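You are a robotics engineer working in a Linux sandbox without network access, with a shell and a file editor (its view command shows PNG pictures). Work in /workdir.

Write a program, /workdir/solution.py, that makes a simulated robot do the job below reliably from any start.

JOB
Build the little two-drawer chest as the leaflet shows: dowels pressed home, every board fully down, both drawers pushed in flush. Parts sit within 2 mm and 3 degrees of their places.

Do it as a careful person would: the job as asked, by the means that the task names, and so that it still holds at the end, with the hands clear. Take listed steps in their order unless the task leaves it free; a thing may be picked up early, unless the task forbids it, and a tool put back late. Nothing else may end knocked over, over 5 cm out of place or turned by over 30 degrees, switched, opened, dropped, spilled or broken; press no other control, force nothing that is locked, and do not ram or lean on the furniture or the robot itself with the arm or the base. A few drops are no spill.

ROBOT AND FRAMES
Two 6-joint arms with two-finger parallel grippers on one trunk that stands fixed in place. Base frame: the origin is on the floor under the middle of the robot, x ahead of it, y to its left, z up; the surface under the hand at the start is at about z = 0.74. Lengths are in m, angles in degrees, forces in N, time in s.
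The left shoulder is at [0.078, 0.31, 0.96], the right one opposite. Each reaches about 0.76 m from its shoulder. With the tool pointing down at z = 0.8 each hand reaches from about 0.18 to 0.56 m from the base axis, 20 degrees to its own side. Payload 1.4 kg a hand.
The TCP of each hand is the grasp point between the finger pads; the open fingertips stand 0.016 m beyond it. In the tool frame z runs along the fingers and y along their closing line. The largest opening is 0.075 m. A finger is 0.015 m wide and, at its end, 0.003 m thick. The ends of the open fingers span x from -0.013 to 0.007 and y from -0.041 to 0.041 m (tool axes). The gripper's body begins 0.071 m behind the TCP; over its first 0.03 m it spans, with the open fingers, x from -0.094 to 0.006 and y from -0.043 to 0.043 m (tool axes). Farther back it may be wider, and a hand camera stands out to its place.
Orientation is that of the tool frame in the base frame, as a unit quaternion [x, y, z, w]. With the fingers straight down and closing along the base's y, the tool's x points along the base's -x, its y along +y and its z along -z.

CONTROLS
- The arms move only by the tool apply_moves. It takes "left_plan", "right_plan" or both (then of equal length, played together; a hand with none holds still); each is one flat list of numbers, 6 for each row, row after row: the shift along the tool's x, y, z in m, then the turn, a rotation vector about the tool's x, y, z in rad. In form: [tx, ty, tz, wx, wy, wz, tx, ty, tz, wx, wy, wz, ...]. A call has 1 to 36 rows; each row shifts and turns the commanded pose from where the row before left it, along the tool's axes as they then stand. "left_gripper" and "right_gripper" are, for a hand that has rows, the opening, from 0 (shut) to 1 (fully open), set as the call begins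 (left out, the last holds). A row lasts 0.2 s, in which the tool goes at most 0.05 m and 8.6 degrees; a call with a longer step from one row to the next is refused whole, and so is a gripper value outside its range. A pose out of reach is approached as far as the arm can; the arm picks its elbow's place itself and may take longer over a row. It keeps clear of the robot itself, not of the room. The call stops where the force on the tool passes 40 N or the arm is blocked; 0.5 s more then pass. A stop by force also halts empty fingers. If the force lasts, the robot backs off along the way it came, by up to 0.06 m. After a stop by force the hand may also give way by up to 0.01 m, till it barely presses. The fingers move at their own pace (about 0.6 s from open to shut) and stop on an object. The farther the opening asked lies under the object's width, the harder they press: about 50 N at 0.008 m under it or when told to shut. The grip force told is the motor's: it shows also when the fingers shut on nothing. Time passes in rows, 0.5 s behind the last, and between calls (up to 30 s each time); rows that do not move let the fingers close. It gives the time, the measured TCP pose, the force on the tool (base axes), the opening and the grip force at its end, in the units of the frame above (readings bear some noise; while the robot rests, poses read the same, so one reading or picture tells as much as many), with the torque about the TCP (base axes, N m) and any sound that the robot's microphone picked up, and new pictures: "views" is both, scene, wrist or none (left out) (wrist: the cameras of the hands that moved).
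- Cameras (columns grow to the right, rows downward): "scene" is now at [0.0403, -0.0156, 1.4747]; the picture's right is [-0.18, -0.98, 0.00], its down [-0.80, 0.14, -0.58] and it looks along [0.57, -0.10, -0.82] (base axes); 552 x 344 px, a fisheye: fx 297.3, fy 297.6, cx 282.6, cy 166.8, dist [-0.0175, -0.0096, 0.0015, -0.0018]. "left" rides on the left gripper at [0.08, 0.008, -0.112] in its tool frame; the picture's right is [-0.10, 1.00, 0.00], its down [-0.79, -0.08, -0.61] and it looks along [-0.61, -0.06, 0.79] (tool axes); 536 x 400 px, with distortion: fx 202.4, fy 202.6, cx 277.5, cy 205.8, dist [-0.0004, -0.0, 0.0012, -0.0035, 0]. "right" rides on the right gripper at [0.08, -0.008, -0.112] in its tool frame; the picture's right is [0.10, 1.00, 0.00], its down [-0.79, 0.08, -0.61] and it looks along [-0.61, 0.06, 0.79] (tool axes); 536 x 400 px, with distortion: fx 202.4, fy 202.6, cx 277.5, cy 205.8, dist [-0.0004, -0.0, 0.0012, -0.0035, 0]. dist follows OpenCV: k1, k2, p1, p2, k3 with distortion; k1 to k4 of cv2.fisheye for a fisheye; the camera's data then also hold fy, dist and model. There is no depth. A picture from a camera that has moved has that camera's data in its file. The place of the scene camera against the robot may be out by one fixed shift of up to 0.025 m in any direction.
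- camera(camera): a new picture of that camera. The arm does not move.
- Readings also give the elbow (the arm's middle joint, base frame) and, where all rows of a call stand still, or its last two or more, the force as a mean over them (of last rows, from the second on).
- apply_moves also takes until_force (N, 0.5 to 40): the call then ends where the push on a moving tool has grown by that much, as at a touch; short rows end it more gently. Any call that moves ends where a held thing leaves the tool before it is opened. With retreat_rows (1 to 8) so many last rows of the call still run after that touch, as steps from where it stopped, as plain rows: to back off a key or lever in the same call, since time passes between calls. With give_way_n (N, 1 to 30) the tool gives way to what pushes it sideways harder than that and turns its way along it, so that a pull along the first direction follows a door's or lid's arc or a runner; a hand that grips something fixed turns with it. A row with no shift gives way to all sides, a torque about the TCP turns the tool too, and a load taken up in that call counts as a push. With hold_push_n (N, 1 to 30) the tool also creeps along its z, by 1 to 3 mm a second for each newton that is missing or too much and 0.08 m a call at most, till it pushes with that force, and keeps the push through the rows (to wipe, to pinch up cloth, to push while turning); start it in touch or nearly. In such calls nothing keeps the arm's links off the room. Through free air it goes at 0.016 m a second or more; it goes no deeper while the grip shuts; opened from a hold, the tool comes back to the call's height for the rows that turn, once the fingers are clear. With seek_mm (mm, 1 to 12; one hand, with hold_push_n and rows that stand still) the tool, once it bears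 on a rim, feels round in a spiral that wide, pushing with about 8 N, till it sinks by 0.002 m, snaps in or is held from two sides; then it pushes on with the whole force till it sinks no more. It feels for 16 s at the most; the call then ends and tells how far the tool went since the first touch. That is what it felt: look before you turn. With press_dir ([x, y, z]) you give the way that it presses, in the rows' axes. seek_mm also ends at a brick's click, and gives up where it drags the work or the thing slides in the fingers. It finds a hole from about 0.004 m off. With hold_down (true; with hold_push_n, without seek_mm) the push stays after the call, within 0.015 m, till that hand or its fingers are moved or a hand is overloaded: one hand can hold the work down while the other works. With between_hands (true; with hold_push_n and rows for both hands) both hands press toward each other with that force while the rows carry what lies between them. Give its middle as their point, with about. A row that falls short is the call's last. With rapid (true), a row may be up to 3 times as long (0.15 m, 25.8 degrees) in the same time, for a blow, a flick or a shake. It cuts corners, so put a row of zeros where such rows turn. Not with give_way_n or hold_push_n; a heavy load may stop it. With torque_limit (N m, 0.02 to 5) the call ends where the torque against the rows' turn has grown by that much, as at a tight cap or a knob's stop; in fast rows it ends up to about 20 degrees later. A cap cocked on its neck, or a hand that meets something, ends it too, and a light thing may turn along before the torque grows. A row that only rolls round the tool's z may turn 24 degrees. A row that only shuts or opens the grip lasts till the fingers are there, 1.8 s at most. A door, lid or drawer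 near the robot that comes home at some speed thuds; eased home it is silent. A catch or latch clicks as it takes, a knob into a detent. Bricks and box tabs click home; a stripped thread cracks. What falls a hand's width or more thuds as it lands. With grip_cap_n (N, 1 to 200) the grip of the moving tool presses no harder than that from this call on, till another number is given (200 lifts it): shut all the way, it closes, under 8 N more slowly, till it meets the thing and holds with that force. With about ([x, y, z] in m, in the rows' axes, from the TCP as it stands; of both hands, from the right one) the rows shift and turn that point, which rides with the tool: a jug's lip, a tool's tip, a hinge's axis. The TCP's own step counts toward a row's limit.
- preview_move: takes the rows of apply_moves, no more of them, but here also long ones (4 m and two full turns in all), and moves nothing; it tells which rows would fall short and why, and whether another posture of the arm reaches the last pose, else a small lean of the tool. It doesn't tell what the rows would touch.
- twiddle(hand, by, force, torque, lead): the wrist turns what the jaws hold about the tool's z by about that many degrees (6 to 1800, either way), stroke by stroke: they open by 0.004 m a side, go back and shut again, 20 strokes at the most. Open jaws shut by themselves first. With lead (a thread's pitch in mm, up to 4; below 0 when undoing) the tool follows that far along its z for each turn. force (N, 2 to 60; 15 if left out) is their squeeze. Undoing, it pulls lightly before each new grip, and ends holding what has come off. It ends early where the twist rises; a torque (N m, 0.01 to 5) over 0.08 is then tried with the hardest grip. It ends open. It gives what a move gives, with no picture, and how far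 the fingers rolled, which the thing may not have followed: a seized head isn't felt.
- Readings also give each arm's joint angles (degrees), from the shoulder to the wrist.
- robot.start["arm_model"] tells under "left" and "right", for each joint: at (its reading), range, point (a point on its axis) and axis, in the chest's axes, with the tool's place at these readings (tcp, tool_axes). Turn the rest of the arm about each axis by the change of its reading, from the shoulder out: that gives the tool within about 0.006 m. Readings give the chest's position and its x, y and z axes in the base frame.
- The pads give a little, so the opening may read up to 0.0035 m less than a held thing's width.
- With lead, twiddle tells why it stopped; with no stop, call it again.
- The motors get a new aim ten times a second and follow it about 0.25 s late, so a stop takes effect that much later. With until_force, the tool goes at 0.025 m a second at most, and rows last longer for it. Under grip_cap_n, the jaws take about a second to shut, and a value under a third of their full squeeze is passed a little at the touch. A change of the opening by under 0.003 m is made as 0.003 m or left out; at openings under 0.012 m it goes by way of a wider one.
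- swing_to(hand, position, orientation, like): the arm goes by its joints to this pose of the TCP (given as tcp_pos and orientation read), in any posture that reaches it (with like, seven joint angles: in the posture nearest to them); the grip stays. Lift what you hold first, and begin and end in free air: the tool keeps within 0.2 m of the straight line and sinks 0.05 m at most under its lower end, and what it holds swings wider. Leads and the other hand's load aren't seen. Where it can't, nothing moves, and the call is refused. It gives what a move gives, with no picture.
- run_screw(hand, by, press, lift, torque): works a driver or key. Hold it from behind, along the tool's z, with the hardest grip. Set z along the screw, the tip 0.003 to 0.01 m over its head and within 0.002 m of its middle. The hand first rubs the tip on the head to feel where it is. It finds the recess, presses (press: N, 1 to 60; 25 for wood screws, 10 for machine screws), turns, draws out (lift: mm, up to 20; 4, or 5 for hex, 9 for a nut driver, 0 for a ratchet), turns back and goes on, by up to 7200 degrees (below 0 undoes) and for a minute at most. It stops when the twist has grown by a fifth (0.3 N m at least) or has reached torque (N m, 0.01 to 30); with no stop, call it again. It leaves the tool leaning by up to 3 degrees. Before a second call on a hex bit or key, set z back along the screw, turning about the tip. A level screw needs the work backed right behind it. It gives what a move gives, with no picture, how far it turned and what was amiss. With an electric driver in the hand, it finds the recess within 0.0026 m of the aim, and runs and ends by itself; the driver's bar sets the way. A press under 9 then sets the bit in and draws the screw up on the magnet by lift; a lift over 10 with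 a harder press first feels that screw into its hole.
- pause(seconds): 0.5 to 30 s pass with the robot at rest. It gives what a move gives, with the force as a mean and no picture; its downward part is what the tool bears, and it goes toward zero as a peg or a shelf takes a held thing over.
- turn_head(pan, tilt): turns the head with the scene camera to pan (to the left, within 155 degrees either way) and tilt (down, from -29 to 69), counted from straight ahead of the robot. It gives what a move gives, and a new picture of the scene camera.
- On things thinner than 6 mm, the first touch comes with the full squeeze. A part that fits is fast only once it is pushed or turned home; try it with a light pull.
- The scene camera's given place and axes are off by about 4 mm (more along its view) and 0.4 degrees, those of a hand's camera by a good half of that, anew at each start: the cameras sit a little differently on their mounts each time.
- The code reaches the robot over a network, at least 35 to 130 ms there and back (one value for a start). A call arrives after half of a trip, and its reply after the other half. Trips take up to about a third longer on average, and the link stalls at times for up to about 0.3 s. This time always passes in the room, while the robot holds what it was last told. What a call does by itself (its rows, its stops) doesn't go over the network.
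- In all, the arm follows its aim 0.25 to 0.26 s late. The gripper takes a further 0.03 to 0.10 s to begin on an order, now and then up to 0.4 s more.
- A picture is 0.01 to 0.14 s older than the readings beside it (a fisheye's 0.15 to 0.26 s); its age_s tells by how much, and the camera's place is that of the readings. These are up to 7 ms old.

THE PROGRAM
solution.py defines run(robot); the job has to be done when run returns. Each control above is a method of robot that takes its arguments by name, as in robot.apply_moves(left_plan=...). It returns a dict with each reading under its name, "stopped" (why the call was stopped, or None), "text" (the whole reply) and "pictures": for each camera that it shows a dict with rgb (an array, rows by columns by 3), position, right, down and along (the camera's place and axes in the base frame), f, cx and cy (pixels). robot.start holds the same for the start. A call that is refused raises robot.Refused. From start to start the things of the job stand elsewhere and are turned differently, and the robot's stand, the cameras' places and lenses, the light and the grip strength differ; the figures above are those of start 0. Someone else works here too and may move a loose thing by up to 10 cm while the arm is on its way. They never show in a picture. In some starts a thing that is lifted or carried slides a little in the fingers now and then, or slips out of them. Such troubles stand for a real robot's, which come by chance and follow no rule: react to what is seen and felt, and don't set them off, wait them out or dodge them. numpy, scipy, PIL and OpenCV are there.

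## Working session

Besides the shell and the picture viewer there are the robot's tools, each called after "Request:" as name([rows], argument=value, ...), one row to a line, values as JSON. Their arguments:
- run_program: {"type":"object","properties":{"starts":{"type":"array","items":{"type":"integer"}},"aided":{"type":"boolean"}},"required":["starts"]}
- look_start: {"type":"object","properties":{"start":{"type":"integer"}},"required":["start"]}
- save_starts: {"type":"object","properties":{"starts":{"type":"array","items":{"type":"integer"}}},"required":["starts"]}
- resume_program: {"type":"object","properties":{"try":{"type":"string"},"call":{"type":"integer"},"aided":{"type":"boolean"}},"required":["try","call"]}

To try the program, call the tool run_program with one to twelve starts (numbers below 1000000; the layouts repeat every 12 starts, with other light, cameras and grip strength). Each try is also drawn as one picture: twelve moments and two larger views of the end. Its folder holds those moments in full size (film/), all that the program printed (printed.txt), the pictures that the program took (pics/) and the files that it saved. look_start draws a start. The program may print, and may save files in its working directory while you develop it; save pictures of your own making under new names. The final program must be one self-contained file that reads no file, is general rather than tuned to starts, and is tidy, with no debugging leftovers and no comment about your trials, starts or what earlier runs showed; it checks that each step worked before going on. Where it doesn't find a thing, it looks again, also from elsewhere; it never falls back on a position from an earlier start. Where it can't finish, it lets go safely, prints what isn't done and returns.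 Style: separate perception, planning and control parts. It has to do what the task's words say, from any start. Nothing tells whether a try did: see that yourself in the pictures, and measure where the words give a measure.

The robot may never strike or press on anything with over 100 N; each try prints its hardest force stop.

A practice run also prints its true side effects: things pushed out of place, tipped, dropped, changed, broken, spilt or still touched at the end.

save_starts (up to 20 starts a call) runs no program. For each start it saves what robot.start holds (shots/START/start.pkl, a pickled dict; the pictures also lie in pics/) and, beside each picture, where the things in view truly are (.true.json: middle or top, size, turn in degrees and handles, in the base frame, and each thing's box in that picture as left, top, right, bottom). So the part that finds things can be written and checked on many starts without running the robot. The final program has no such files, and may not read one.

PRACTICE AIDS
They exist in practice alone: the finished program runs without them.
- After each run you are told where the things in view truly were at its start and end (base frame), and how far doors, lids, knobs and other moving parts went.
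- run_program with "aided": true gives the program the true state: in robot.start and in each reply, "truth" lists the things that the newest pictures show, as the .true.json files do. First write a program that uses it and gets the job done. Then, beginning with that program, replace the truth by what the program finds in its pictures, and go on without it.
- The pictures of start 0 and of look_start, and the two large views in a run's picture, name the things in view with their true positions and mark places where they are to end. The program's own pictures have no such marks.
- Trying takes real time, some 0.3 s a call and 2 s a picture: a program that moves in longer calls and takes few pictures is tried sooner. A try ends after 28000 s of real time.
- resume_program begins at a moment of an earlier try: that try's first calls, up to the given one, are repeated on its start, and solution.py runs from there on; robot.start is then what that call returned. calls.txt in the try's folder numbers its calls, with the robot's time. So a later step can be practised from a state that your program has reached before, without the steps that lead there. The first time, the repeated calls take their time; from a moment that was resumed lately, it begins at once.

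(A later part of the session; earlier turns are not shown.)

```bash
cd /workdir; cat src/z_job.py src/zz_run.py src/m_carcass.py
```

```text
# ======================================================================================
# The job as a whole
# ======================================================================================

# Where the work board's middle is wanted, ahead of the robot; after the longest pull it still lies safely on the table.
DOWEL_DISTANCE, CARCASS_DISTANCE, LONGEST_PULL = 0.405, 0.35, 0.18


class Job:
    def __init__(self, robot):
        self.world = World()
        self.rig = Rig(robot, self.world)
        self.survey = Survey(self.rig)
        self.bench = Bench(self.survey)
        self.dowelling, self.carcass, self.drawers = Dowelling(self.bench), Carcass(self.bench), Drawers(self.bench)
        self.origin = None

    def persist(self, step, done, setbacks=6, rounds=12):
        """Repeats a step until it is done, and sets things straight after each trouble."""
        for _ in range(rounds):
            if done():
                return
            try:
                if self.world.lost():
                    self.survey.relocate()
                for part in self.world.parts():
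                    if part.hand and part.errand is not None:
                        self.bench.deliver(part)
                step()
            except MISHAPS:
                setbacks -= 1
                if setbacks < 0:
                    raise
                self.recover()
        if not done():
            raise Trouble('the step makes no headway')

    def recover(self):
        """Frees the hands, the empty ones first, and finds out what has become of their loads."""
        if self.rig.onlooker:
            with contextlib.suppress(*MISHAPS):
                self.rig.park(self.rig.onlooker)
        for hand in sorted(HANDS, key=lambda hand: bool(self.world.load(hand))):
            arm, load = self.rig.arms[hand], self.world.load(hand)
            if load and arm.width < 0.001:
                self.write_off(load)
            with contextlib.suppress(*MISHAPS):
                self.rig.relax(hand)
                if not self.world.load(hand) and arm.gripping:
                    self.rig.set_fingers(hand, arm.width + 0.01)
                bulky = self.world.load(hand) not in (None, *self.world.dowels)
                if not bulky and self.rig.plan.space(hand).clearance(self.rig.tool(hand), arm.width) < 0.01:
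                    self.rig.glide(hand, self.rig.plan.withdrawal(hand))

    def write_off(self, load):
        """Notes that a part has fallen from the fingers."""
        load.hand = load.errand = None
        if load in self.world.dowels:
            self.world.dowels.remove(load)
        else:
            load.rest(self.rig.plan.landing_level(load))
            load.lost = True

    def next_stop(self, goal, least):
        """The pose nearest to a goal to which the hands can slide the work board with holds that score enough; None if that is hardly a move."""
        here = self.rig.cal.board()
        distance = np.linalg.norm((goal - here)[:2, 3])
        for length in np.arange(distance, 0.014, -0.006):
            place = blend(here, goal, length / distance)
            if all(self.rig.plan.handle(hand, inverse(here) @ place).score > least for hand in HANDS):
                return place
        return None

    def slide_board(self, goal, near):
        """Slides the work board toward a goal, with poor holds if the good ones do not bring it near, and tells if it is near."""
        for least in (-4, -12):
            self.persist(lambda: self.bench.slide_board(self.next_stop(goal, least)), lambda: self.next_stop(goal, least) is None, 3, 6)
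            if np.linalg.norm((goal - self.rig.cal.board())[:2, 3]) < near:
                return True
        return False

    def draw_board_near(self, distance, near=0.07):
        """Pulls the work board toward the robot as far as that can be done; the work is tried wherever it ends."""
        self.origin = self.rig.cal.board() if self.origin is None else self.origin
        try:
            self.slide_board(shifted(self.origin, [-np.clip(self.origin[0, 3] - distance, 0, LONGEST_PULL), 0, 0]), near)
        except MISHAPS:
            self.recover()

    def set_dowels(self):
        self.draw_board_near(DOWEL_DISTANCE)
        self.persist(self.dowelling.advance, lambda: not self.dowelling.empty, 24, 100)

    def stand_uprights(self):
        self.draw_board_near(CARCASS_DISTANCE)
        for upright in self.world.uprights:
            self.persist(lambda: self.carcass.stand(upright), lambda: upright.home)

    def fit_back(self):
        self.draw_board_near(CARCASS_DISTANCE, 0.033)
        self.persist(self.carcass.fit_back, lambda: self.world.back.home)

    def put_top_on(self):
        self.persist(self.carcass.cap, lambda: self.world.top.home)

    def slide_drawers_in(self):
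        self.persist(self.drawers.advance, lambda: not self.drawers.empty, 8, 30)

    def put_board_back(self):
        if self.origin is not None and not self.slide_board(self.origin, 0.025):
            raise Trouble('the hands find no hold on the work board')

    def leave_safely(self):
        """Puts down whatever the hands still hold."""
        for hand in HANDS:
            with contextlib.suppress(*MISHAPS):
                load = self.world.load(hand)
                if load in self.world.dowels:
                    self.dowelling.lay_out(load)
                elif load:
                    self.bench.set_down(load, load.taken_from)


def run(robot):
    job = Job(robot)
    steps = [('finding the parts', job.survey.begin), ('the dowels', job.set_dowels), ('the partition and the sides', job.stand_uprights),
             ('the back', job.fit_back), ('the top', job.put_top_on), ('the drawers', job.slide_drawers_in)]
    for index, (_, step) in enumerate(steps):
        try:
            step()
        except MISHAPS as trouble:
            print(f'Stopped: {trouble}.  Not done:', ', '.join(name for name, _ in steps[index:]))
            job.leave_safely()
            break
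    try:
        job.put_board_back()
    except MISHAPS as trouble:
        print(f'Stopped: {trouble}.  Not done: putting the work board back')
    with contextlib.suppress(*MISHAPS):
        job.rig.park(*HANDS)


# ======================================================================================
# The job: partition, sides, back and top
# ======================================================================================

# Places on the chest are given in its frame.
BACK_PLACES = [pose((0.057, 0, PLINTH_TOP * MM), rot_z(turn * DEG)) for turn in (-90, 90)]
TOP_PLACE = pose((0, 0, (PLINTH_TOP + 75) * MM))
BACK_FEET = np.array([[-0.1245, 0, 0], [0.1245, 0, 0]])
SEATED = spread(0.5, 0.5, 2, 0.6, 1, 0.25)
FAR_SIDE = {'left': -1, 'right': 1}
# Where each board can be pressed down, in its own frame.
UPRIGHT_SPOTS = [(x, 0, 0.075) for x in (-0.02, 0.008)]
BACK_SPOTS = [(x, 0, 0.073) for x in (-0.07, 0.07)]
TOP_SPOTS = [(-0.006, y, 0.015) for y in (-0.11, 0, 0.11)]


def slanted(place, hand, slide=-8.5, far=(5, 4), near=(7, 17)):
    """A pose of the back at the top of the grooves; unless told otherwise, the one from which a hand feeds it in.

    In millimetres: how far it has slid toward the end that is far from the hand, and how far
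    the foot of each end is behind its groove and above the sides.
    """
    side = FAR_SIDE[hand]
    (x, z), (twist, tip) = np.add(far, near) / 2, side * np.subtract(far, near) / 249
    return pose(place[:3, 3] + np.array([x, side * slide, 75 + z]) * MM, rot_z(-twist) @ rot_x(tip) @ place[:3, :3])


class Carcass:
    """Puts up the boards of the chest."""

    def __init__(self, bench):
        self.bench, self.survey, self.rig, self.world, self.plan = bench, bench.survey, bench.rig, bench.world, bench.plan
        self.chest, self.onward = self.world.chest, None

    def stand(self, upright):
        """Stands the partition or a side on its two dowels."""
        place = pose(np.array([0, UPRIGHTS[upright.name][2], PLINTH_TOP]) * MM)
        if not upright.hand and not upright.base:
            stages = [self.world.top.pose @ pose((-0.01, y, 0.015), rot_z(turn * DEG))
                      for y in (-0.06, -0.03, 0, 0.03, 0.06) for turn in range(-135, 136, 15)]
            self.bench.fetch(upright, UPRIGHT_GRIPS, [self.chest.pose @ raised(place, 0.012)], stages=stages)
        if upright.hand:
            self.mount(upright, place, 0.019)
        self.approve(upright, place, UPRIGHT_SPOTS)

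    def fit_back(self):
        """Slides the back down the grooves of the sides."""
        back = self.world.back
        if not back.hand and not back.base:
            self.take_back(back)
        if back.hand and self.onward and back.hand != self.onward.hand:
            self.bench.pass_on(back, self.onward)
        if back.hand:
            self.thread(back, max(BACK_PLACES, key=lambda place: self.plan.ease(
                back.hand, self.back_way(place, back.hand) @ inverse(back.grip), 0.01).sum()))
        self.approve(back, max(BACK_PLACES, key=lambda place: place[:3, 0] @ back.pose[:3, 0]), BACK_SPOTS, 0.07)

    def back_way(self, place, hand):
        return self.chest.pose @ np.array([raised(slanted(place, hand), -0.012), place])

    def take_back(self, back):
        """Takes up the back with the hand that is to fit it, or with the other one, which is to pass it on."""
        direct = best_of([self.plan.choose(hand, BACK_GRIPS, [back.pose, *self.back_way(place, hand)], [back])
                          for place in BACK_PLACES for hand in HANDS])
        first, last = self.plan.relay('left', back, BACK_GRIPS, self.back_way(BACK_PLACES[0], 'right'))
        if last and first.score / 3 + last.score - 0.5 > direct.score:
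            self.onward = last
            self.bench.take(back, first)
        elif direct:
            self.onward = None
            self.bench.take(back, direct)
        else:
            raise Trouble('no hand can bring the back to its place')

    def lower(self, part, place, height, step):
        """Aims a held part at a height over its place, and tells how much higher it has stayed."""
        self.rig.glide(part.hand, self.chest.pose @ raised(place, height) @ inverse(part.grip), step)
        return part.pose[2, 3] - place[2, 3] - height

    def thread(self, back, place):
        """Feeds the held back into the grooves and lowers it; if that fails, lifts it out again."""
        hand = back.hand
        self.bench.bring(back, self.chest.pose @ raised(slanted(place, hand), 0.012))
        self.survey.watch(back, [self.chest.pose @ place])
        try:
            self.feed_in(back, place)
            for height in (0.045, 0.025, 0.008):
                if self.lower(back, place, height, 0.004) > 0.006:
                    break
            self.rig.press(hand, 8)
        except Trouble:
            self.rig.relax(hand)
            self.bench.lift(back)
            raise
        self.leave(back, place, 0.075)

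    def feed_in(self, back, place):
        """Sweeps the back's far end along its side until it slips into the groove, then the near end over the other one."""
        hand, side = back.hand, FAR_SIDE[back.hand]
        near, far = sorted(BACK_FEET, key=lambda foot: side * apply(place, foot)[1])

        def sweep(offsets, foot, force=(0, 0, 0), step=0.003):
            self.rig.glide(hand, self.chest.pose @ slanted(place, hand, *offsets) @ inverse(back.grip), step,
                           force=self.chest.pose[:3, :3] @ force, point=apply(back.grip, foot))
            return side * apply(inverse(self.chest.pose), back.pose[:3, 3])[1]

        self.bench.hover(back, self.chest, slanted(place, hand), far, within=0.001)
        sweep((-8.5, (5, -9), (7, 4)), far)
        sweep((-3, (5, -9), (7, 4)), far, (0, side * 0.7, 0))
        if not any(sweep((slide, (-2, -9), (7, 4)), far, (-1, 0, 0), 0.001) > -0.0022 for slide in (-2, -2, -2)):
            raise Trouble('the back has not found the first groove')
        self.rig.relax(hand)
        sweep((0.5, (0, -10), (5, 4)), near)
        sweep((1, (0, -14), (5, -1.5)), near, (0, side * 0.7, 0))
        for behind in (-3, -3, 3):
            sweep((0.5, (0, -15), (behind, -2)), near, (0.4 * behind, 0, 0), 0.001)
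            sweep((0, (0, -16), (0, -5)), near)
            if apply(back.pose, near)[2] < place[2, 3] + 0.0715:
                break
        self.rig.relax(hand)
        self.lower(back, place, 0.06, 0.003)
        self.chest.stir(1)
        self.bench.check_hold(back)
        if apply(back.pose, BACK_FEET)[:, 2].max() > place[2, 3] + 0.07:
            raise Trouble('the back has not found its grooves')

    def cap(self):
        """Puts the top on the six pins."""
        top = self.world.top
        if not top.hand and not top.base:
            self.bench.fetch(top, TOP_GRIPS, [self.chest.pose @ raised(TOP_PLACE, height) for height in (0.012, 0)])
        if top.hand:
            self.mount(top, TOP_PLACE, 0.0097)
        self.approve(top, TOP_PLACE, TOP_SPOTS)

    def mount(self, part, place, pegs):
        """Lowers a held board onto pegs that stand out so far, and presses it down."""
        hand = part.hand
        self.bench.bring(part, self.chest.pose @ raised(place, pegs + 0.02))
        self.survey.watch(part, [self.chest.pose @ place])
        for _ in range(3):
            self.bench.hover(part, self.chest, raised(place, pegs + 0.0025))
            self.lower(part, place, pegs - 0.005, 0.002)
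            self.rub(part, place, pegs - 0.0042)
            if self.lower(part, place, pegs - 0.0085, 0.002) < 0.004:
                self.rig.press(hand, 12)
                return self.leave(part, place, pegs)
            self.rig.relax(hand)
            self.rig.rise(hand, 0.008)
            self.chest.stir(0.7)
            self.bench.check_hold(part)
        raise Trouble(f'the {part.name} has not found its pegs')

    def rub(self, part, place, sunk):
        """Moves a board that rests on its pegs round a small circle until it has sunk to a height; this also rights pegs that lean."""
        for turn in np.arange(0, 481, 60) * DEG:
            height = (part.pose - self.chest.pose @ place)[2, 3]
            if height < sunk:
                break
            self.lower(part, shifted(place, 0.0025 * rot_z(turn)[:, 0]), height - 0.0002, 0.002)

    def leave(self, part, place, guided):
        """Lets go of a board that is guided over so long a way to its place, and looks at it."""
        hand = part.hand
        self.rig.relax(hand)
        self.rig.release(hand, self.rig.arms[hand].width + 0.012)
        part.base, part.pose = self.chest, self.chest.pose @ raised(place, np.clip(part.pose[2, 3] - place[2, 3], 0, guided))
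        part.doubt(SEATED)
        self.rig.rise(hand, 0.04)
        self.rig.look(hand)

    def misfit(self, part, place):
        """Measures how far a mounted board is from being fully down; infinite if it is beside its place."""
        if not any(self.survey.inspect(part) for _ in range(3)):
            part.base, part.lost = None, True
            raise Trouble(f'the {part.name} does not show on the chest')
        corners = part.shell(1.0)
        off = apply(inverse(self.chest.pose) @ part.pose, corners) - apply(place, corners)
        return off[:, 2].max() if np.abs(off[:, :2]).max() < 0.004 else np.inf

    def approve(self, part, place, spots, guided=0.007):
        """Counts a mounted board as part of the chest once it is fully down, and presses on it where it is high.

        If that does not help, it is to be taken up again.
        """
        for attempt in range(6):
            misfit = self.misfit(part, place)
            if misfit < 0.0016:
                return self.chest.join(part, place)
            if attempt in (1, 2, 3) and misfit < guided:
                self.bench.push_down(max(apply(part.pose, spots), key=lambda spot: spot[2]), 25)
                part.pose = self.chest.pose @ place
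                part.doubt(SEATED)
        part.base = None
        raise Trouble(f'the {part.name} is not fully down')
```

```bash
cd /workdir; cat src/h_planner.py; sed -n 120,175p src/b_kit.py
```

```text
# ======================================================================================
# Planning: room to move, routes, grasps, meetings of the hands, and views
# ======================================================================================

class Space:
    """Tells how far a hand, with what it carries, stays from some obstacles."""

    BOXES = make_hand('', 0, None).boxes
    HAND = np.vstack([surface(lo, hi, min(0.005 + 0.2 * (TIP - hi[2]), 0.017)) for lo, hi, _ in BOXES])
    OPENS = np.vstack([np.tile([0, np.sign(lo[1] + hi[1]) / 2, 0], (len(surface(lo, hi, min(0.005 + 0.2 * (TIP - hi[2]), 0.017))), 1))
                       for lo, hi, _ in BOXES])

    def __init__(self, obstacles, load=None):
        self.solids = Solids(obstacles)
        self.points, self.opens = self.HAND, self.OPENS
        self.margin = 0.03 * (TIP - self.HAND[:, 2])
        if load:
            carried = apply(load.grip, load.shell())
            self.points, self.opens = np.vstack([self.points, carried]), np.vstack([self.opens, 0 * carried])
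            self.margin = np.r_[self.margin, np.zeros(len(carried))]

    def cloud(self, tools, opening):
        return apply(tools, self.points + np.asarray(opening)[..., None, None] * self.opens)

    def clearance(self, tools, opening, far=0.035):
        return (self.solids.distance(self.cloud(tools, opening), far) - self.margin).min(axis=-1)

    def leeway(self, tools, opening):
        """How far off sideways a hand may be when it comes down to these poses."""
        lower = np.zeros(self.margin.shape + (3,))
        lower[:, 2] = self.margin
        return np.min([(self.solids.distance(self.cloud(raised(tools, up), opening) - lower, 0.01, 8) - self.margin / 2).min(axis=-1)
                       for up in (0, 0.025)], axis=0)


def safety(leeway):
    """A score for the room to be off: 0 if ample, less if tight, falling fast once there is none."""
    return np.interp(leeway / MM, [-100, -2, 0, 1, 2, 3, 4], [-300, -16, -8, -4.5, -2, -0.6, 0])


def comfort(q):
    """A score for joint angles: 0 well inside their limits, less near them or at full stretch, minus infinity beyond."""
    room, stretch = joint_room(q), np.maximum(55 - q[..., 2] / DEG, 0)
    return np.where(room > 0, 3 * np.sqrt(np.clip(room / (12 * DEG), 0, 1)) - 3 - 0.03 * stretch, -np.inf)


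class Choice:
    """A chosen way to hold something, or a stroke with its end; the tool's pose is in the frame of the grips it came from."""

    def __init__(self, score=-np.inf, hand=None, tool=None, opening=0.0, width=0.0, end=None):
        self.score, self.hand, self.tool, self.opening, self.width, self.end = score, hand, tool, opening, width, end

    def __bool__(self):
        return bool(self.score > -14)


def best_of(choices):
    return max(choices, key=lambda choice: choice.score, default=Choice())


def other(hand):
    return HANDS[1 - HANDS.index(hand)]


def drawer_places(spacing, turns):
    """Poses at which a drawer rests safely on the board."""
    return [pose((x, y, 0), rot_z(turn)) @ pose((-0.055, 0, 0)) for turn in turns
            for x in np.arange(-0.15, 0.151, spacing) for y in np.arange(-0.324, 0.325, spacing)]


class Planner:
    def __init__(self, world, cal, arms, lenses):
        self.world, self.cal, self.arms, self.lenses = world, cal, arms, lenses
        self.random = np.random.default_rng(0)

    def tool(self, hand):
        return self.cal.tool(hand, self.arms[hand].q, self.arms[hand].sense)

    def hand(self, hand):
        return make_hand(hand, self.arms[hand].width, self.tool(hand))

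    def trunk(self):
        return make_trunk(inverse(self.cal.board()))

    def things(self, ignore=()):
        """The room, the robot's trunk, and all that stands on the table."""
        return [part for part in [self.world.room, self.trunk(), *self.world.parts()] if not part.hand and part not in ignore]

    def space(self, hand):
        """The room that a hand has now, with its load, among the things and the other hand."""
        beside = [part for part in (self.hand(other(hand)), self.world.load(other(hand))) if part]
        return Space(self.things() + beside, self.world.load(hand))

    def near(self, hand, tool):
        """Whether the other arm is near a pose of this hand, or near its way there."""
        way = np.linspace(self.tool(hand)[:3, 3], tool[:3, 3], 6)
        return (np.linalg.norm((way - self.tool(other(hand))[:3, 3])[:, :2], axis=1).min() < 0.3
                or self.apart(hand, np.linspace(self.arms[hand].q, self.cal.joints(hand, tool), 4)) < 0.06)

    def apart(self, hand, joints, beside=None):
        """The least room between the arms while one goes through some joint angles, and the other stays or goes through its own."""
        others = [skeleton(q, other(hand)) for q in ([self.arms[other(hand)].q] if beside is None else beside)]
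        return min(elbow_room(one, another) for one in (skeleton(q, hand) for q in joints) for another in others)

    def roomy(self, giver, giving, takings):
        """Whether the arms stay well apart with one hand at a pose and the other at each of some."""
        return self.apart(giver, [self.cal.joints(giver, giving)], self.cal.joints(other(giver), np.array(takings))) > 0.005

    def hides(self, hand, tools, part, ignore=()):
        """Whether other things hide a part from a hand's camera, a little above some poses."""
        eyes, point = (raised(tools, 0.03) @ inverse(self.cal.fingers[hand]))[..., :3, 3], part.pose[:3, 3] + 0.003 * UP
        return Solids(self.things([part, *ignore])).cast(point, eyes - point)[0] < 1

    def withdrawal(self, hand):
        """A pose a few centimetres off to which a hand gets clear of everything by the freest way."""
        tool = self.tool(hand)
        ways = unit([UP + back * -tool[:3, 2] + aside * tool[:3, 0] + 1e-3 for back in (0, 1, 4) for aside in (0, -1, 1, -3, 3)])
        tools = np.array([[shifted(tool, length * way) for way in ways] for length in (0.006, 0.018, 0.035)])
        clear = self.space(hand).clearance(tools, self.arms[hand].width, 0.02).sum(axis=0)
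        return tools[-1, np.argmax(clear + 0.01 * ways[:, 2] + np.minimum(joint_room(self.cal.joints(hand, tools[-1])), 0))]

    def ease(self, hand, tools, rise=0.03):
        """The comfort of the joints at some tool poses and above them."""
        return np.minimum(comfort(self.cal.joints(hand, tools)), comfort(self.cal.joints(hand, raised(tools, rise))) + 1)

    def above(self, hand, tool, height):
        """The pose straight over another, as near to a height as the joints allow."""
        tools = np.array([raised(tool, up) for up in np.linspace(height, 0.03, 10)])
        room = joint_room(self.cal.joints(hand, tools))
        return tools[np.argmax(room >= min(DEG, room.max()))]

    def lifted(self, hand, q, height):
        """Joint angles that put the tool higher, drawn in and tilted as far as that takes."""
        tool = self.cal.tool(hand, q)
        outward = self.cal.board()[:3, :3].T @ [np.cos(q[0]), np.sin(q[0]), 0]
        options = [pose(tool[:3, 3] + height * ([0, 0, 1] - inward * outward),
                        rot_about(tilt * DEG * np.cross(outward, [0, 0, 1])) @ tool[:3, :3])
                   for tilt in (0, 8, 16, 26, 38) for inward in (0, 0.4, 1)]
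        joints = self.cal.joints(hand, np.array(options))
        return joints[np.argmax(joint_room(joints) > min(0, joint_room(q)))]

    def route(self, hand, goal, opening):
        """Joint angles along a free way to the goal, and the clearance at each."""
        start, space = self.arms[hand].q, self.space(hand)
        ends = space.clearance(self.cal.tool(hand, np.array([start, goal])), opening).min() - 0.001
        apart = min(self.apart(hand, [start, goal]) - 0.002, 0)
        ups = [[[self.lifted(hand, q, h) for h in (0.025, 0.05, 0.09, 0.13)[:n]] for n in range(5)] for q in (start, goal)]
        ways = [[start, *a, *b[::-1], goal] for a in ups[0] for b in ups[1]]
        for _ in range(30):
            a, b = (up[self.random.integers(1, 5)] for up in ups)
            via = (a[-1] + b[-1]) / 2 + self.random.normal([0, -10, -5, 0, 0, 0], [12, 12, 15, 20, 15, 20]) * DEG
            ways.append([start, *a, np.clip(via, JOINT_LOW, JOINT_HIGH), *b[::-1], goal])
        levers = np.array([0.4, 0.4, 0.35, 0.25, 0.18, 0.12])
        lengths = [np.linalg.norm(np.diff(way, axis=0) * levers, axis=1) for way in ways]
        best, lowest = None, np.inf
        for i in np.argsort([length.sum() for length in lengths]):
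            if lengths[i].sum() < lowest and np.all(np.isfinite(ways[i])):
                path = np.vstack([start] + [np.linspace(a, b, int(length / 0.015) + 2)[1:]
                                            for a, b, length in zip(ways[i], ways[i][1:], lengths[i])])
                clear = space.clearance(self.cal.tool(hand, path), opening)
                cost = lengths[i].sum() * (1 + 25 * np.mean(np.square(np.maximum(1 - clear / 0.025, 0))))
                cost += 1000 * max(min(ends, 0.004) - clear.min(), 0) + 60 * max(min(ends, 0.015) - clear.min(), 0)
                if clear.min() > min(ends, 0.001) and cost < lowest and self.apart(hand, path[::2]) > apart:
                    best, lowest = (path, clear), cost
        if best is None:
            raise Trouble(f'the {hand} hand finds no free way')
        return best

    def choose(self, hand, grips, places, ignore=()):
        """The best of the grips for a part that is to be taken or left at each of some places."""
        tools = np.array(places)[:, None] @ grips.tools
        scores = grips.merits + self.ease(hand, tools).sum(axis=0)
        space, best = Space(self.things(ignore)), Choice()
        order = np.argsort(-scores)
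        for batch in np.array_split(order, len(order) // 12 + 1):
            if len(batch) and scores[batch[0]] > max(best.score, -14):
                rated = scores[batch] + safety(space.leeway(tools[:, batch], grips.opening).min(axis=0))
                best = best_of([best, Choice(rated.max(), hand, grips.tools[batch[rated.argmax()]], grips.opening, grips.width)])
        return best

    def either(self, grips, places, ignore=()):
        return best_of([self.choose(hand, grips, places, ignore) for hand in HANDS])

    def vacant(self, part, places):
        """Those of some places where a part would stand free."""
        around, shell = Solids(self.things([part])), part.shell()
        return (place for place in places if around.distance(apply(raised(place, 0.003), shell), 0.01, 4).min() > 0.008)

    def asides(self, part, point):
        """Places, the nearest first, where a drawer or the loose top is out of the way of a point, and grips for taking it there."""
        if part is self.world.top:
            grips, places = TOP_GRIPS, [pose((x, y, 0.025)) for x in (-0.13, -0.115, -0.1, -0.085) for y in np.arange(-0.05, 0.051, 0.01)]
        else:
            grips, places = DRAWER_GRIPS, drawer_places(0.012, heading(part.pose) + np.array([0, -20, 20, -45, 45]) * DEG)
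        steps = np.array([step_between(part.pose, place) for place in places]) * [1, 1, 0, 0, 0, 0.06]
        gaps = Solids([part]).distance(apply(part.pose @ inverse(np.array(places)), point), 0.07)
        tried, lengths = [part.pose], np.linalg.norm(steps, axis=1)
        for place in self.vacant(part, [places[i] for i in np.argsort(lengths - 3 * gaps) if lengths[i] < 0.2]):
            if len(tried) <= 12 and min(np.linalg.norm((place - known)[:2, 3]) for known in tried) > 0.019:
                tried.append(place)
                choice = self.either(grips, [part.pose, place], [part])
                if choice.score > -5:
                    yield place, choice

    def landing_level(self, part):
        """The level on which a part comes to rest if it falls from where it is."""
        around, upright = Solids(self.things([part])), pose([*part.pose[:2, 3], 0], rot_z(heading(part.pose)))
        levels = np.arange(part.pose[2, 3], TABLE * MM, -MM)
        gaps = around.distance(apply(upright, part.shell()) + levels[:, None, None] * UP, 0.01).min(axis=1)
        return levels[np.argmax(gaps < 0)] if np.any(gaps < 0) else TABLE * MM

    def handle(self, hand, moved):
        """The best hold on the work board for a hand that is to go along with it."""
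        trunk, choices = Space([self.trunk()]), []
        for grips in map(copy.copy, HANDLES[hand]):
            ends = moved @ grips.tools
            grips.merits = grips.merits / 3 + self.ease(hand, ends) + safety(trunk.clearance(ends, grips.opening))
            choices.append(self.choose(hand, grips, [np.eye(4)]))
        return best_of(choices)

    def relay(self, giver, part, grips, goals):
        """Two grips, back to back, for a long wall: one to take it up, and one for the other hand to take it through its goals."""
        along, pairs = grips.tools[:, 0, 3], [(Choice(), Choice())]
        outward = grips.tools[:, 0, 0] * along > 0
        for least in (0.04, 0.06, 0.08, 0.095):
            first = self.choose(giver, grips.only(outward & (along < -least)), [part.pose], [part])
            if first:
                apart = Space([make_hand(giver, grips.opening, first.tool)]).clearance(grips.tools, grips.opening) > 0.015
                pairs.append((first, self.choose(other(giver), grips.only(outward & (along > 0) & apart), goals, [part])))
        return max(pairs, key=lambda pair: pair[0].score / 3 + pair[1].score)

    def rendezvous(self, part, choice):
        """Where a held part is best offered to the other hand, upright."""
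        draws = self.random.uniform([-0.15, -0.25, 0.04, -np.pi], [0.15, 0.25, 0.16, np.pi], (4000, 4))
        places = np.array([pose(draw[:3], rot_z(draw[3])) for draw in draws])
        giving, taking = places @ inverse(part.grip), places @ choice.tool
        rooms = [joint_room(self.cal.joints(hand, tools))
                 for hand, tools in ((part.hand, giving), (choice.hand, taking), (choice.hand, raised(taking, 0.05)))]
        giver, taker = Space(self.things(), part), Space(self.things())
        for i in np.argsort(-np.min(rooms, axis=0))[:300]:
            if (min(room[i] for room in rooms) > 0 and self.roomy(part.hand, giving[i], [taking[i], raised(taking[i], 0.05)])
                    and min(giver.clearance(giving[i], 0.01), taker.clearance(taking[i], 0.02)) > 0.02):
                return places[i]
        raise Trouble(f'the hands find no place to pass the {part.name}')

    def transfer(self, part, last_grips, goals, grips, stages):
        """The grip that takes a part through its goals or, if none does well, to a stage where it is taken anew."""
        direct = self.either(last_grips, [part.pose, *goals], [part])
        if direct.score > -2.5 or not stages:
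            return direct, None

        def rough(ways, places):
            return max((ways.merits + self.ease(hand, np.array(places)[:, None] @ ways.tools).sum(axis=0)).max() for hand in HANDS)

        best = direct.score, direct, None
        for stage in sorted(self.vacant(part, stages), key=lambda stage: -rough(grips, [part.pose, stage]) - rough(last_grips, [stage, *goals]))[:6]:
            first = self.either(grips, [part.pose, stage], [part])
            score = first.score / 3 + self.either(last_grips, [stage, *goals], [part]).score - 1.5
            best = max(best, (score, first, stage), key=lambda option: option[0])
        return best[1:]

    def search(self, hand, dowel, make, low, high, ignore=()):
        """The best of a family of grips or strokes for a dowel, by a random search that narrows round the good ones."""
        space = Space(self.things([dowel, *ignore]))
        settings, kept = self.random.uniform(low, high, (500, len(low))), []
        for width in (0.1, 0.06, 0.04, 0.02, 0):
            tools, openings, tolerances, merits = (np.array(column) for column in zip(*map(make, settings)))
            scores = merits + self.ease(hand, tools).min(axis=1) - 2 * self.hides(hand, tools[:, 0], dowel, ignore)
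            hopeful = np.argsort(-scores - safety(tolerances))[:70 if kept else 160]
            hopeful = hopeful[np.isfinite(scores[hopeful])]
            if len(hopeful):
                leeways = np.minimum(space.leeway(tools[hopeful], openings[hopeful, None]).min(axis=1), tolerances[hopeful])
                kept += zip(scores[hopeful] + safety(leeways), settings[hopeful], tools[hopeful], openings[hopeful])
            kept = sorted(kept, key=lambda entry: -entry[0])[:round(4 + 80 * width)]
            if not kept:
                return Choice()
            parents = np.array([entry[1] for entry in kept])[self.random.integers(len(kept), size=100)]
            reach = width * np.minimum(np.subtract(high, low), 2)
            settings = np.clip(parents + self.random.normal(size=parents.shape) * reach, low, high)
        score, _, tools, opening = kept[0]
        return Choice(score, hand, tools[0], opening, end=tools[-1])

    def squeeze(self, hand, dowel, ignore=()):
        """The best way for a hand to take a lying dowel at all."""
        return self.search(hand, dowel, lambda settings: squeeze_grip(dowel, settings), [-3.5, -28 * DEG, -10 * DEG, -0.008, -0.003, 0.004],
                           [3.5, 50 * DEG, 10 * DEG, 0.008, 0.003, 0.011], ignore)

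    def nudge(self, hand, dowel):
        """The best stroke to rake a lying dowel nearer, if it is far off, or else to push it clear of other things."""
        middle, beside = dowel.pose[:3, 3], Solids(self.things([dowel])[1:])
        outward = {arm: (middle - apply(inverse(self.cal.board()), SHOULDER[arm]))[:2] for arm in HANDS}

        def rake(settings):
            swing, tilt, side = settings
            tools = rake_stroke(dowel, np.arctan2(*outward[hand][::-1]) + swing, tilt, np.copysign(1, side))
            return tools, 0.0, 0.004, -abs(swing) / (15 * DEG) - abs(tilt / DEG - 54) / 6

        def push(settings):
            azimuth, tilt, side, aside = settings
            tools = nudge_stroke(dowel, azimuth, tilt, np.sign(side) * 75 * DEG + side * 25 * DEG, aside)
            # Room that is gained only after more such strokes counts for less.
            strokes = np.arange(0, 7.1, 0.5)
            rooms = beside.distance(middle + 0.004 * UP + np.outer(NUDGE * strokes, unit((tools[1] - tools[0])[:3, 3])), 0.03, 20)
            gains = (rooms - rooms[0]) / NUDGE
            open_ = np.minimum.accumulate(gains) > -0.08
            gain = np.max(gains * np.interp(strokes, [0, 1, 1.5, 7], [0, 1, 0.5, 0.25]), where=open_, initial=0) if open_[2] else -1
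            merit = np.interp(gain, [-1, 0.1, 0.3, 1], [-30, -12, -6, 0]) - 8 * abs(tools[0, 2, 0]) - abs(aside) / 0.003
            return tools, 0.0, 0.004, merit

        if min(map(np.linalg.norm, outward.values())) > 0.64:
            return self.search(hand, dowel, rake, [-25 * DEG, 40 * DEG, -1], [25 * DEG, 59 * DEG, 1])
        return self.search(hand, dowel, push, [-3.5, 0, -1, -0.0025], [3.5, 54 * DEG, 1, 0.0025])

    def laying(self, dowel, picker):
        """The tool pose for letting go of a held dowel on the loose top, and its place there, where a hand can take it by one end."""
        spots = apply(self.world.top.pose, [(x, y, 0.015) for x in (-0.03, -0.01, 0.01) for y in np.arange(-0.09, 0.1, 0.03)])
        ends = np.vstack([apply(dowel.grip, dowel.rounds[0][0]), TIP_CORNERS])
        turns = [tool_axes(azimuth * DEG, tilt * DEG) for azimuth in range(0, 360, 15) for tilt in range(-24, 57, 8)]
        tools = np.array([pose(spot - np.r_[R[:2] @ dowel.grip[:3, 3], (ends @ R[2]).min()], R)
                          for R in turns for spot in spots if spot[0] > RAILS[0] * MM])
        held = tools @ dowel.grip
        scores = self.ease(dowel.hand, tools) - 8 * np.abs(held[:, 2, 2]) + tools[:, 2, 2] ** 2 - 1
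        space, best = Space(self.things()), (-14, None, None)
        for i in np.argsort(-scores)[:400]:
            if scores[i] > best[0]:
                place = pose([*held[i, :2, 3], spots[0, 2] + 0.004], rot_z(np.arctan2(held[i, 1, 2], held[i, 0, 2])) @ rot_y(np.pi / 2))
                picks = free_end_grips(place).tools
                # The dowel may come to rest a little off its place.
                score = scores[i] + np.max(self.ease(picker, picks) + safety(space.leeway(picks, 0.018) - 0.005))
                score += safety(space.leeway(raised(tools[i], 0.005), self.arms[dowel.hand].width + 0.01) - 0.003)
                best = max(best, (score, tools[i], place), key=lambda option: option[0])
        if best[1] is None:
            raise Trouble('there is no room to lay the dowel down')
        return best[1:]

    def meeting(self, dowel, leans, overlap):
        """Poses of giver and taker for passing a held dowel, and the taker's lean; the overlap shrinks if it must."""
        giver, taker = dowel.hand, other(dowel.hand)
        hands, space = Space([make_hand(giver, 0.016, np.eye(4))]), Space(self.things())
        for overlap in np.arange(overlap, 0.008, -0.001):
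            offsets = np.vstack([spun(dowel.grip @ FLIP) @ inverse(axial_grip(lean, overlap)) for lean in leans])
            gaps = (hands.solids.distance(hands.cloud(offsets, 0.018)) - 5 * hands.margin).min(axis=1)
            if np.sum(gaps > 0.0015) >= 4:
                break
        side = 1 if giver == 'left' else -1
        low, high = np.array([[0.32, -0.15, 0.86, -110, -10, -110], [0.5, 0.15, 1.06, 10, 100, 110]])
        draws = self.random.uniform(low, high, (3000, 6))
        for width in (0.08, 0.03, 0):
            tools = inverse(self.cal.board()) @ np.array([
                pose(d[:3], tool_axes(side * d[3] * DEG, d[4] * DEG, d[5] * DEG)) for d in draws])[:, None]
            takers = tools @ offsets
            scores = np.where(gaps > 0, 400 * np.minimum(gaps, 0.003), -np.inf) - 8 * tools[..., 2, 3]
            scores += comfort(self.cal.joints(taker, shifted(takers, 0.05 * (tools @ dowel.grip)[..., :3, 2])))
            for hand, T in ((giver, tools), (taker, takers)):
                q, camera = self.cal.joints(hand, T), T @ inverse(self.cal.fingers[hand])
                scores += comfort(q) - np.nan_to_num(np.abs(q[..., 4]) + 0.3 * np.abs(q[..., 5]))
                scores += np.minimum(-camera[..., 2, 2], 0.4)
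                scores += 60 * np.minimum(np.minimum(camera[..., 2, 3], apply(T, -TOOL)[..., 2] - 0.03) - 0.13, 0)
            parents = draws[np.argsort(-scores.max(axis=1))[:30]]
            draws = np.clip(np.repeat(parents, 25, axis=0) + self.random.normal(size=(750, 6)) * width * (high - low), low, high)
        for flat in np.argsort(-scores, axis=None)[:2000:5]:
            i, j = np.unravel_index(flat, scores.shape)
            if (np.isfinite(scores[i, j]) and self.roomy(giver, tools[i, 0], [takers[i, j]])
                    and space.clearance(np.array([tools[i, 0], takers[i, j]]), 0.02, 0.06).min() > 0.025):
                return tools[i, 0], takers[i, j], leans[j * len(leans) // len(offsets)]
        return None

    def viewpoints(self, hand, points, weights, obstacles):
        """Free tool poses whose camera frames some weighted points, and the points' worth from there; the best come first."""
        count, base = 700, self.cal.board()
        aims = points[self.random.choice(len(points), count, p=weights / weights.sum())]
        draws = self.random.uniform([-70, -10, -100, 0.12], [70, 55, 100, 0.27], (count, 4))
        seat = inverse(self.cal.fingers[hand])
        tools = []
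        for aim, (swing, tilt, roll, distance) in zip(aims, draws):
            outward = aim - apply(inverse(base), SHOULDER[hand])
            R = tool_axes(np.arctan2(outward[1], outward[0]) + swing * DEG, tilt * DEG, roll * DEG)
            ray = unit([*self.random.uniform([-0.8, -0.6], [0.8, 0.6]), 1])
            tools.append(pose(aim - R @ apply(seat, distance * ray), R))
        tools = np.array(tools)
        joints = self.cal.joints(hand, tools)
        tools, joints = (values[joint_room(joints) > 3 * DEG] for values in (tools, joints))
        local = apply(inverse(tools @ seat), points)
        framed = np.all(np.abs(local[..., :2]) < [1.15, 0.85] * local[..., 2:], axis=-1)
        worth = framed * weights * np.minimum(1, 0.18 / np.maximum(np.linalg.norm(local, axis=-1), 0.01)) ** 2
        worth *= np.exp(-0.15 * np.linalg.norm(joints - self.arms[hand].q, axis=1))[:, None]
        space = Space(obstacles, self.world.load(hand))
        for i in np.argsort(-worth.sum(axis=1)):
            if space.clearance(tools[i], self.arms[hand].width) > 0.02:
                yield tools[i], worth[i]

    def view(self, hand, points, weights, floor):
        """The tool pose over a floor whose camera shows most of some weighted points, and how much that is."""
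        best = None, 0
        options = (option for option in self.viewpoints(hand, points, weights, self.things()) if option[0][2, 3] > floor)
        for tool, worth in itertools.islice(options, 40):
            if worth.sum() <= best[1]:
                break
            eye = (tool @ inverse(self.cal.fingers[hand]))[:3, 3]
            solids = Solids(self.things()[1:] + [make_hand(hand, self.arms[hand].width, tool)])
            gain = worth[solids.cast(eye, points - eye)[0] > 0.98].sum()
            if gain > best[1]:
                best = tool, gain
        return best

    def vantage(self, hand, part, way=()):
        """The tool pose whose camera best tells how a part stands to the chest, and the doubt that is left.

        It keeps clear of the hand that holds the part, on their way through some places.
        """
        tools = [place @ inverse(part.grip) for place in (part.pose, *way)] if part.hand else []
        tools += [raised(tool, 0.045) for tool in tools[-1:]]
        busy = [make_hand(part.hand, 0.03, tool) for tool in tools]
        joints = [q for q in (self.cal.joints(part.hand, tool) for tool in tools) if np.all(np.isfinite(q))]
        own, chest = (apply(thing.pose, thing.shell(0.04)) for thing in (part, self.world.chest))
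        points = np.vstack([own, chest[np.argsort(Solids([part]).distance(chest, 0.2))[:len(own)]]])
        lens, best = copy.copy(self.lenses[hand]), (None, np.inf)
        options = self.viewpoints(hand, points, np.ones(len(points)), self.things() + busy + list(map(part.at, (part.pose, *way))))
        options = (tool for tool, _ in options if not joints or self.apart(hand, [self.cal.joints(hand, tool)], joints) > 0.03)
        for tool in itertools.islice(options, 50):
            lens.pose = tool @ inverse(self.cal.fingers[hand])
            blockers = self.things([part, self.world.chest]) + busy[:1] + [make_hand(hand, self.arms[hand].width, tool)]
            best = min(best, (tool, foresee(lens, part, self.world.chest, blockers)), key=lambda option: option[1])
        return best
def make_top():
    return Part('top', [(-67.4, 67.4, -134.8, 134.8, 0.3, 14.8, WHITE), (55.6, 67.4, -134.8, 134.8, 14.8, 40, WHITE)],
                at=pose((-0.1, 0, 0.025)))


def make_drawer(at):
    """A drawer; its frame is at the middle of the front's lower edge, with x toward the back."""
    boxes = [(0, 7.8, -55.1, 55.1, 0.5, 72.8, PINK), (7.8, 116.5, -55.1, -50.2, 0, 62.8, WOOD), (7.8, 116.5, 50.2, 55.1, 0, 62.8, WOOD),
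             (113.7, 118.7, -52.5, 52.5, 0, 62.8, WOOD), (7.8, 113.7, -50.2, 50.2, 0, 4.2, WOOD)]
    knob = turned([(-20, 5), (-16, 8.5), (-12, 4.5)])[:, ::-1] + [0, 0, 39]
    return Part('drawer', boxes, [(knob, WOOD)], [(-20, 0, -8.5, 8.5, 30.5, 47.5, WOOD)], at)


def make_dowel(at):
    """A dowel; its frame is in its middle, with z along it."""
    shape = turned([(-15, 2.6), (-13.3, 4), (13.3, 4), (15, 2.6)])
    return Part('dowel', rounds=[(shape, WOOD)], bulk=[(-3.8, 3.8, -3.8, 3.8, -15, 15, WOOD)], at=at)


def make_room():
    """The table, and the space taken by the leaflets and by things beside the board."""
    return Part('room', [(-215, 600, -900, 900, -60, TABLE, GREY)], edges=False, bulk=[
        (265, 600, -900, 900, TABLE, 260, OTHER), (-215, 270, 395, 900, TABLE, 70, OTHER), (-215, 270, -900, -395, TABLE, 70, OTHER)])


def make_trunk(at):
    """The space taken by the robot's trunk and by the mounts of its arms; its frame is the base frame."""
    return Part('trunk', edges=False, at=at, bulk=[
        (-50, 155, -900, 900, 400, 1400, OTHER), (0, 180, 120, 480, 400, 890, OTHER), (0, 180, -480, -120, 400, 890, OTHER)])


class World:
    """What is known of the things on the table."""

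    def __init__(self):
        self.room, self.board, self.chest = make_room(), make_board(), Chest()
        self.uprights = [make_upright(name) for name in UPRIGHTS]
        self.back, self.top = make_back(), make_top()
        self.drawers, self.dowels = [], []

    def parts(self):
        """The work board, and all that can move on it."""
        parts = [self.board, self.chest, *self.uprights, self.back, self.top, *self.drawers, *self.dowels]
        return [part for part in parts if not part.home]

    def besides(self, part):
        return [rest for rest in self.parts() if rest is not part]

    def loose_dowels(self):
        return [dowel for dowel in self.dowels if not dowel.hand]

    def lost(self):
        return [part for part in self.parts() if part.lost and not part.hand]

    def load(self, hand):
        return next((part for part in self.parts() if part.hand == hand), None)
```

```bash
cd /workdir; cat src/k_board.py; tail -30 /tmp/mock6/log.txt | cut -c1-220
```

```text
# ======================================================================================
# The job: handling parts, and bringing the work within reach
# ======================================================================================

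IN_HAND = spread(1.2, 0.3, 1.2, 0.5, 2, 0.4)


class Bench:
    """Takes hold of parts and moves them about."""

    def __init__(self, survey):
        self.survey, self.rig, self.world, self.cal, self.plan = survey, survey.rig, survey.world, survey.cal, survey.plan

    def line_up(self, hand, aim, gap, point=TIP_MIDDLE, way=UP, within=0.0008, turn=DEG, tries=4):
        """Brings a hand, under the cameras' eyes, to a gap short of the pose that the aim gives by the latest pictures."""
        for _ in range(3):
            self.rig.settle(hand, shifted(aim(), gap * way), point, within, tries, way, turn)
            self.rig.look(hand)
            if self.world.chest.lost:
                raise Trouble('the chest is not where it was')
            if self.rig.is_at(hand, shifted(aim(), gap * way), point, 1.5 * within, way, 1.5 * turn):
                break

    def grip(self, hand, *widths):
        """Shuts the fingers, and checks that they have stopped on something of one of these widths."""
        width = self.rig.set_fingers(hand, 0)
        if not any(max(wanted - 0.004, 0.001) < width < wanted + 0.0025 for wanted in widths):
            raise Trouble(f'the {hand} fingers have missed their hold')
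        return width

    def check_hold(self, part, doubt=IN_HAND):
        """Measures how a part sits in the fingers, even if it has swung round between them."""
        part.doubt(doubt, self.rig.tool(part.hand))
        pictures, seen = self.rig.look(part.hand)
        if self.rig.arms[part.hand].width < 0.001:
            raise Trouble(f'the {part.name} has slipped from the fingers')
        if part.lost:
            tool = self.rig.tool(part.hand)
            swung = [tool @ pose(R=rot_y(angle * DEG)) @ part.grip for angle in range(-60, 61, 8)]
            place = track_down(pictures[0], part, self.world.besides(part), swung, spread(4, 4, 4, 3, 3, 3))
            part.grip, part.lost = part.grip if place is None else inverse(tool) @ place, False
            self.rig.carry()
        return part in seen

    def take(self, part, choice, errand=None):
        """Grips a wall of a part from above and lifts the part clear."""
        hand = choice.hand
        self.rig.go(hand, raised(part.pose @ choice.tool, 0.05), choice.opening)
        part.stir(0.7)
        if part not in self.rig.look(hand)[1]:
            part.lost = True
            raise Trouble(f'the {part.name} is not where it was')
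        self.line_up(hand, lambda: part.pose @ choice.tool, 0.028, within=0.0012)
        self.rig.glide(hand, part.pose @ choice.tool)
        self.rig.settle(hand, part.pose @ choice.tool, within=0.0015, tries=2)
        self.rig.look(hand)
        self.pinch(part, choice)
        part.taken_from, part.errand, part.base = part.pose, errand, None
        self.lift(part)
        self.check_hold(part)

    def lift(self, part):
        """Raises a held part until it is out of whatever guides it."""
        for _ in range(3):
            self.rig.rise(part.hand, 0.03)
            if Solids(self.plan.things()).distance(apply(part.pose, part.shell())).min() > 0.002:
                break

    def pinch(self, part, choice):
        """Shuts the fingers on a wall, which draws it in line with them."""
        self.grip(choice.hand, choice.width)
        off = step_between(choice.tool, inverse(part.pose) @ self.rig.tool(choice.hand))
        part.hand, part.grip = choice.hand, inverse(choice.tool @ step_pose(off * [1, 0, 1, 0, 1, 0]))

    def pass_on(self, part, choice):
        """Has the other hand take a held wall from above."""
        giver, taker = part.hand, choice.hand
        self.bring(part, self.plan.rendezvous(part, choice))
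        self.rig.travel(taker, raised(part.pose @ choice.tool, 0.05), choice.opening + 0.006)
        for gap in (0.028, 0.028, 0):
            self.rig.look(*HANDS)
            self.rig.settle(taker, raised(part.pose @ choice.tool, gap), within=0.0015, tries=3)
        self.pinch(part, choice)
        self.rig.set_fingers(giver, choice.opening + 0.006)
        self.rig.rise(giver, 0.04)
        self.rig.park(giver)
        self.check_hold(part)

    def hover(self, part, base, place, point=(0, 0, 0), way=UP, within=0.0008, turn=0.4 * DEG, tries=7):
        """Lines up a point of a held part with a place in the frame of a base."""
        self.line_up(part.hand, lambda: base.pose @ place @ inverse(part.grip), 0, apply(part.grip, point), way, within, turn, tries)

    def bring(self, part, place):
        self.rig.go(part.hand, place @ inverse(part.grip))
        self.check_hold(part)

    def set_down(self, part, place):
        hand = part.hand
        self.bring(part, raised(place, 0.025))
        self.hover(part, self.world.board, raised(place, 0.006), within=0.002, turn=DEG, tries=4)
        self.rig.glide(hand, raised(place, -0.0015) @ inverse(part.grip), 0.003)
        self.rig.release(hand, self.rig.arms[hand].width + 0.012)
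        part.rest(place[2, 3])
        self.rig.rise(hand, 0.04)
        self.rig.look(hand)

    def deliver(self, part):
        """Sets a part down at the end of its errand; should that fail, its errand is to go back."""
        place, part.errand = part.errand, part.taken_from
        self.set_down(part, place)

    def fetch(self, part, last_grips, goals, grips=None, stages=()):
        """Takes up a part so that it can go through its goals, and sets it down for a new grip where that is needed."""
        for _ in range(4):
            choice, stage = self.plan.transfer(part, last_grips, goals, grips or last_grips, stages)
            if not choice:
                break
            self.take(part, choice, stage)
            if stage is None:
                return
            self.deliver(part)
        raise Trouble(f'no hand can bring the {part.name} to its place')

    def push_down(self, point, force):
        """Presses on a point with the shut fingers."""
        choice = self.plan.either(touches(point + 0.008 * UP, -UP), [np.eye(4)])
        if not choice:
            raise Trouble('no hand can press there')
        self.rig.go(choice.hand, raised(choice.tool, 0.015), 0.0)
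        self.line_up(choice.hand, lambda: choice.tool, -0.003, within=0.0015)
        self.rig.press(choice.hand, force)
        self.rig.relax(choice.hand)
        self.rig.rise(choice.hand, 0.035)

    def take_handle(self, hand, moved):
        for _ in range(3):
            choice = self.plan.handle(hand, moved)
            if not choice:
                raise Trouble(f'the {hand} hand finds no hold on the work board')
            over = self.plan.above(hand, choice.tool, 0.05 if hand == 'right' else 0.075)
            self.rig.go(hand, over, choice.opening)
            self.survey.update_dowels(self.rig.look(hand)[0][0])
            if Space(self.plan.things()).leeway(choice.tool, choice.opening) > 0.002:
                break
        self.rig.settle(hand, over, within=0.002)
        self.line_up(hand, lambda: choice.tool, 0.014, within=0.0012)
        self.rig.glide(hand, choice.tool)
        self.grip(hand, choice.width)
        return choice.opening

    def slide_board(self, goal):
        """Slides the work board with both hands to a pose in the base frame."""
        start = self.cal.board()
        moved = inverse(start) @ goal
        openings = {hand: self.take_handle(hand, moved) for hand in HANDS}
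        first = {hand: self.rig.tool(hand) for hand in HANDS}
        way = unit(moved[:3, 3])
        forces = {hand: 6 * way + 4 * UP for hand in HANDS}
        try:
            for _ in range(20):
                left_over = max((apply(moved, first[hand][:3, 3]) - self.rig.tool(hand)[:3, 3]) @ way for hand in HANDS)
                if left_over < 0.005:
                    break
                ends = {hand: shifted(moved @ first[hand], -max(left_over - 0.02, 0) * way) for hand in HANDS}
                self.rig.follow({hand: self.rig.course(hand, raised(end, (self.rig.tool(hand) - end)[2, 3]), forces[hand])
                                 for hand, end in ends.items()}, 0.006)
                # Pushing along the table also drives the soft arms up or down; they are kept lifting a little.
                forces = {hand: 0.7 * np.clip(self.rig.arms[hand].force[2] + 3, -15, 15) * UP for hand in HANDS}
        finally:
            self.rig.relax(*HANDS)
            before, after = (np.array([tools[hand][:3, 3] * [1, 1, 0] for hand in HANDS])
                             for tools in (first, {hand: self.rig.tool(hand) for hand in HANDS}))
            R = rot_z(np.diff([np.arctan2(*(ends[0] - ends[1])[1::-1]) for ends in (before, after)])[0])
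            self.survey.shift_board(start @ pose(after.mean(axis=0) - R @ before.mean(axis=0), R), 4 * MM, 0.7 * DEG)
            self.world.dowels = []
            for hand in HANDS:
                self.rig.set_fingers(hand, openings[hand])
            for hand in HANDS:
                self.rig.rise(hand, 0.09, 0.012)
            for hand in HANDS:
                self.rig.look(hand)
[966 1616s] == pass_on back right -2.6 [70.0, -0.0, 69.1] [-0.47  0.   -0.88]
[966 1616s] TROUBLE the hands find no place to pass the back
[966 1616s] == recover 
[968 1618s] == pass_on back right -2.6 [70.0, -0.0, 69.1] [-0.47  0.   -0.88]
[968 1618s] TROUBLE the hands find no place to pass the back
[968 1618s] == recover 
[970 1620s] == pass_on back right -2.6 [70.0, -0.0, 69.1] [-0.47  0.   -0.88]
[970 1620s] TROUBLE the hands find no place to pass the back
[970 1620s] Traceback (most recent call last):
  File "/workdir/solution.py", line 3280, in stages
    (getattr(job,name) if isinstance(name,str) else lambda:name(job))(); name=getattr(name,'__name__',name); keep(job,name); print(name,P.n,round(P.t),end='; ')
    ~~~~~~~~~~~~~~~~~~~~~~~~~~~~~~~~~~~~~~~~~~~~~~~~~~~~~~~~~~~~~~~~~^^
  File "/workdir/solution.py", line 3102, in fit_back
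    self.persist(self.carcass.fit_back, lambda: self.world.back.home)
    ~~~~~~~~~~~~^^^^^^^^^^^^^^^^^^^^^^^^^^^^^^^^^^^^^^^^^^^^^^^^^^^^^
  File "/workdir/solution.py", line 3030, in persist
    step()
    ~~~~^^
  File "/workdir/solution.py", line 2709, in fit_back
    self.bench.pass_on(back, self.onward)
    ~~~~~~~~~~~~~~~~~~^^^^^^^^^^^^^^^^^^^
  File "/workdir/solution.py", line 3210, in g
    r=f(self,*a,**k)
  File "/workdir/solution.py", line 2263, in pass_on
    self.bring(part, self.plan.rendezvous(part, choice))
                     ~~~~~~~~~~~~~~~~~~~~^^^^^^^^^^^^^^
  File "/workdir/solution.py", line 1575, in rendezvous
    raise Trouble(f'the hands find no place to pass the {part.name}')
Trouble: the hands find no place to pass the back
```

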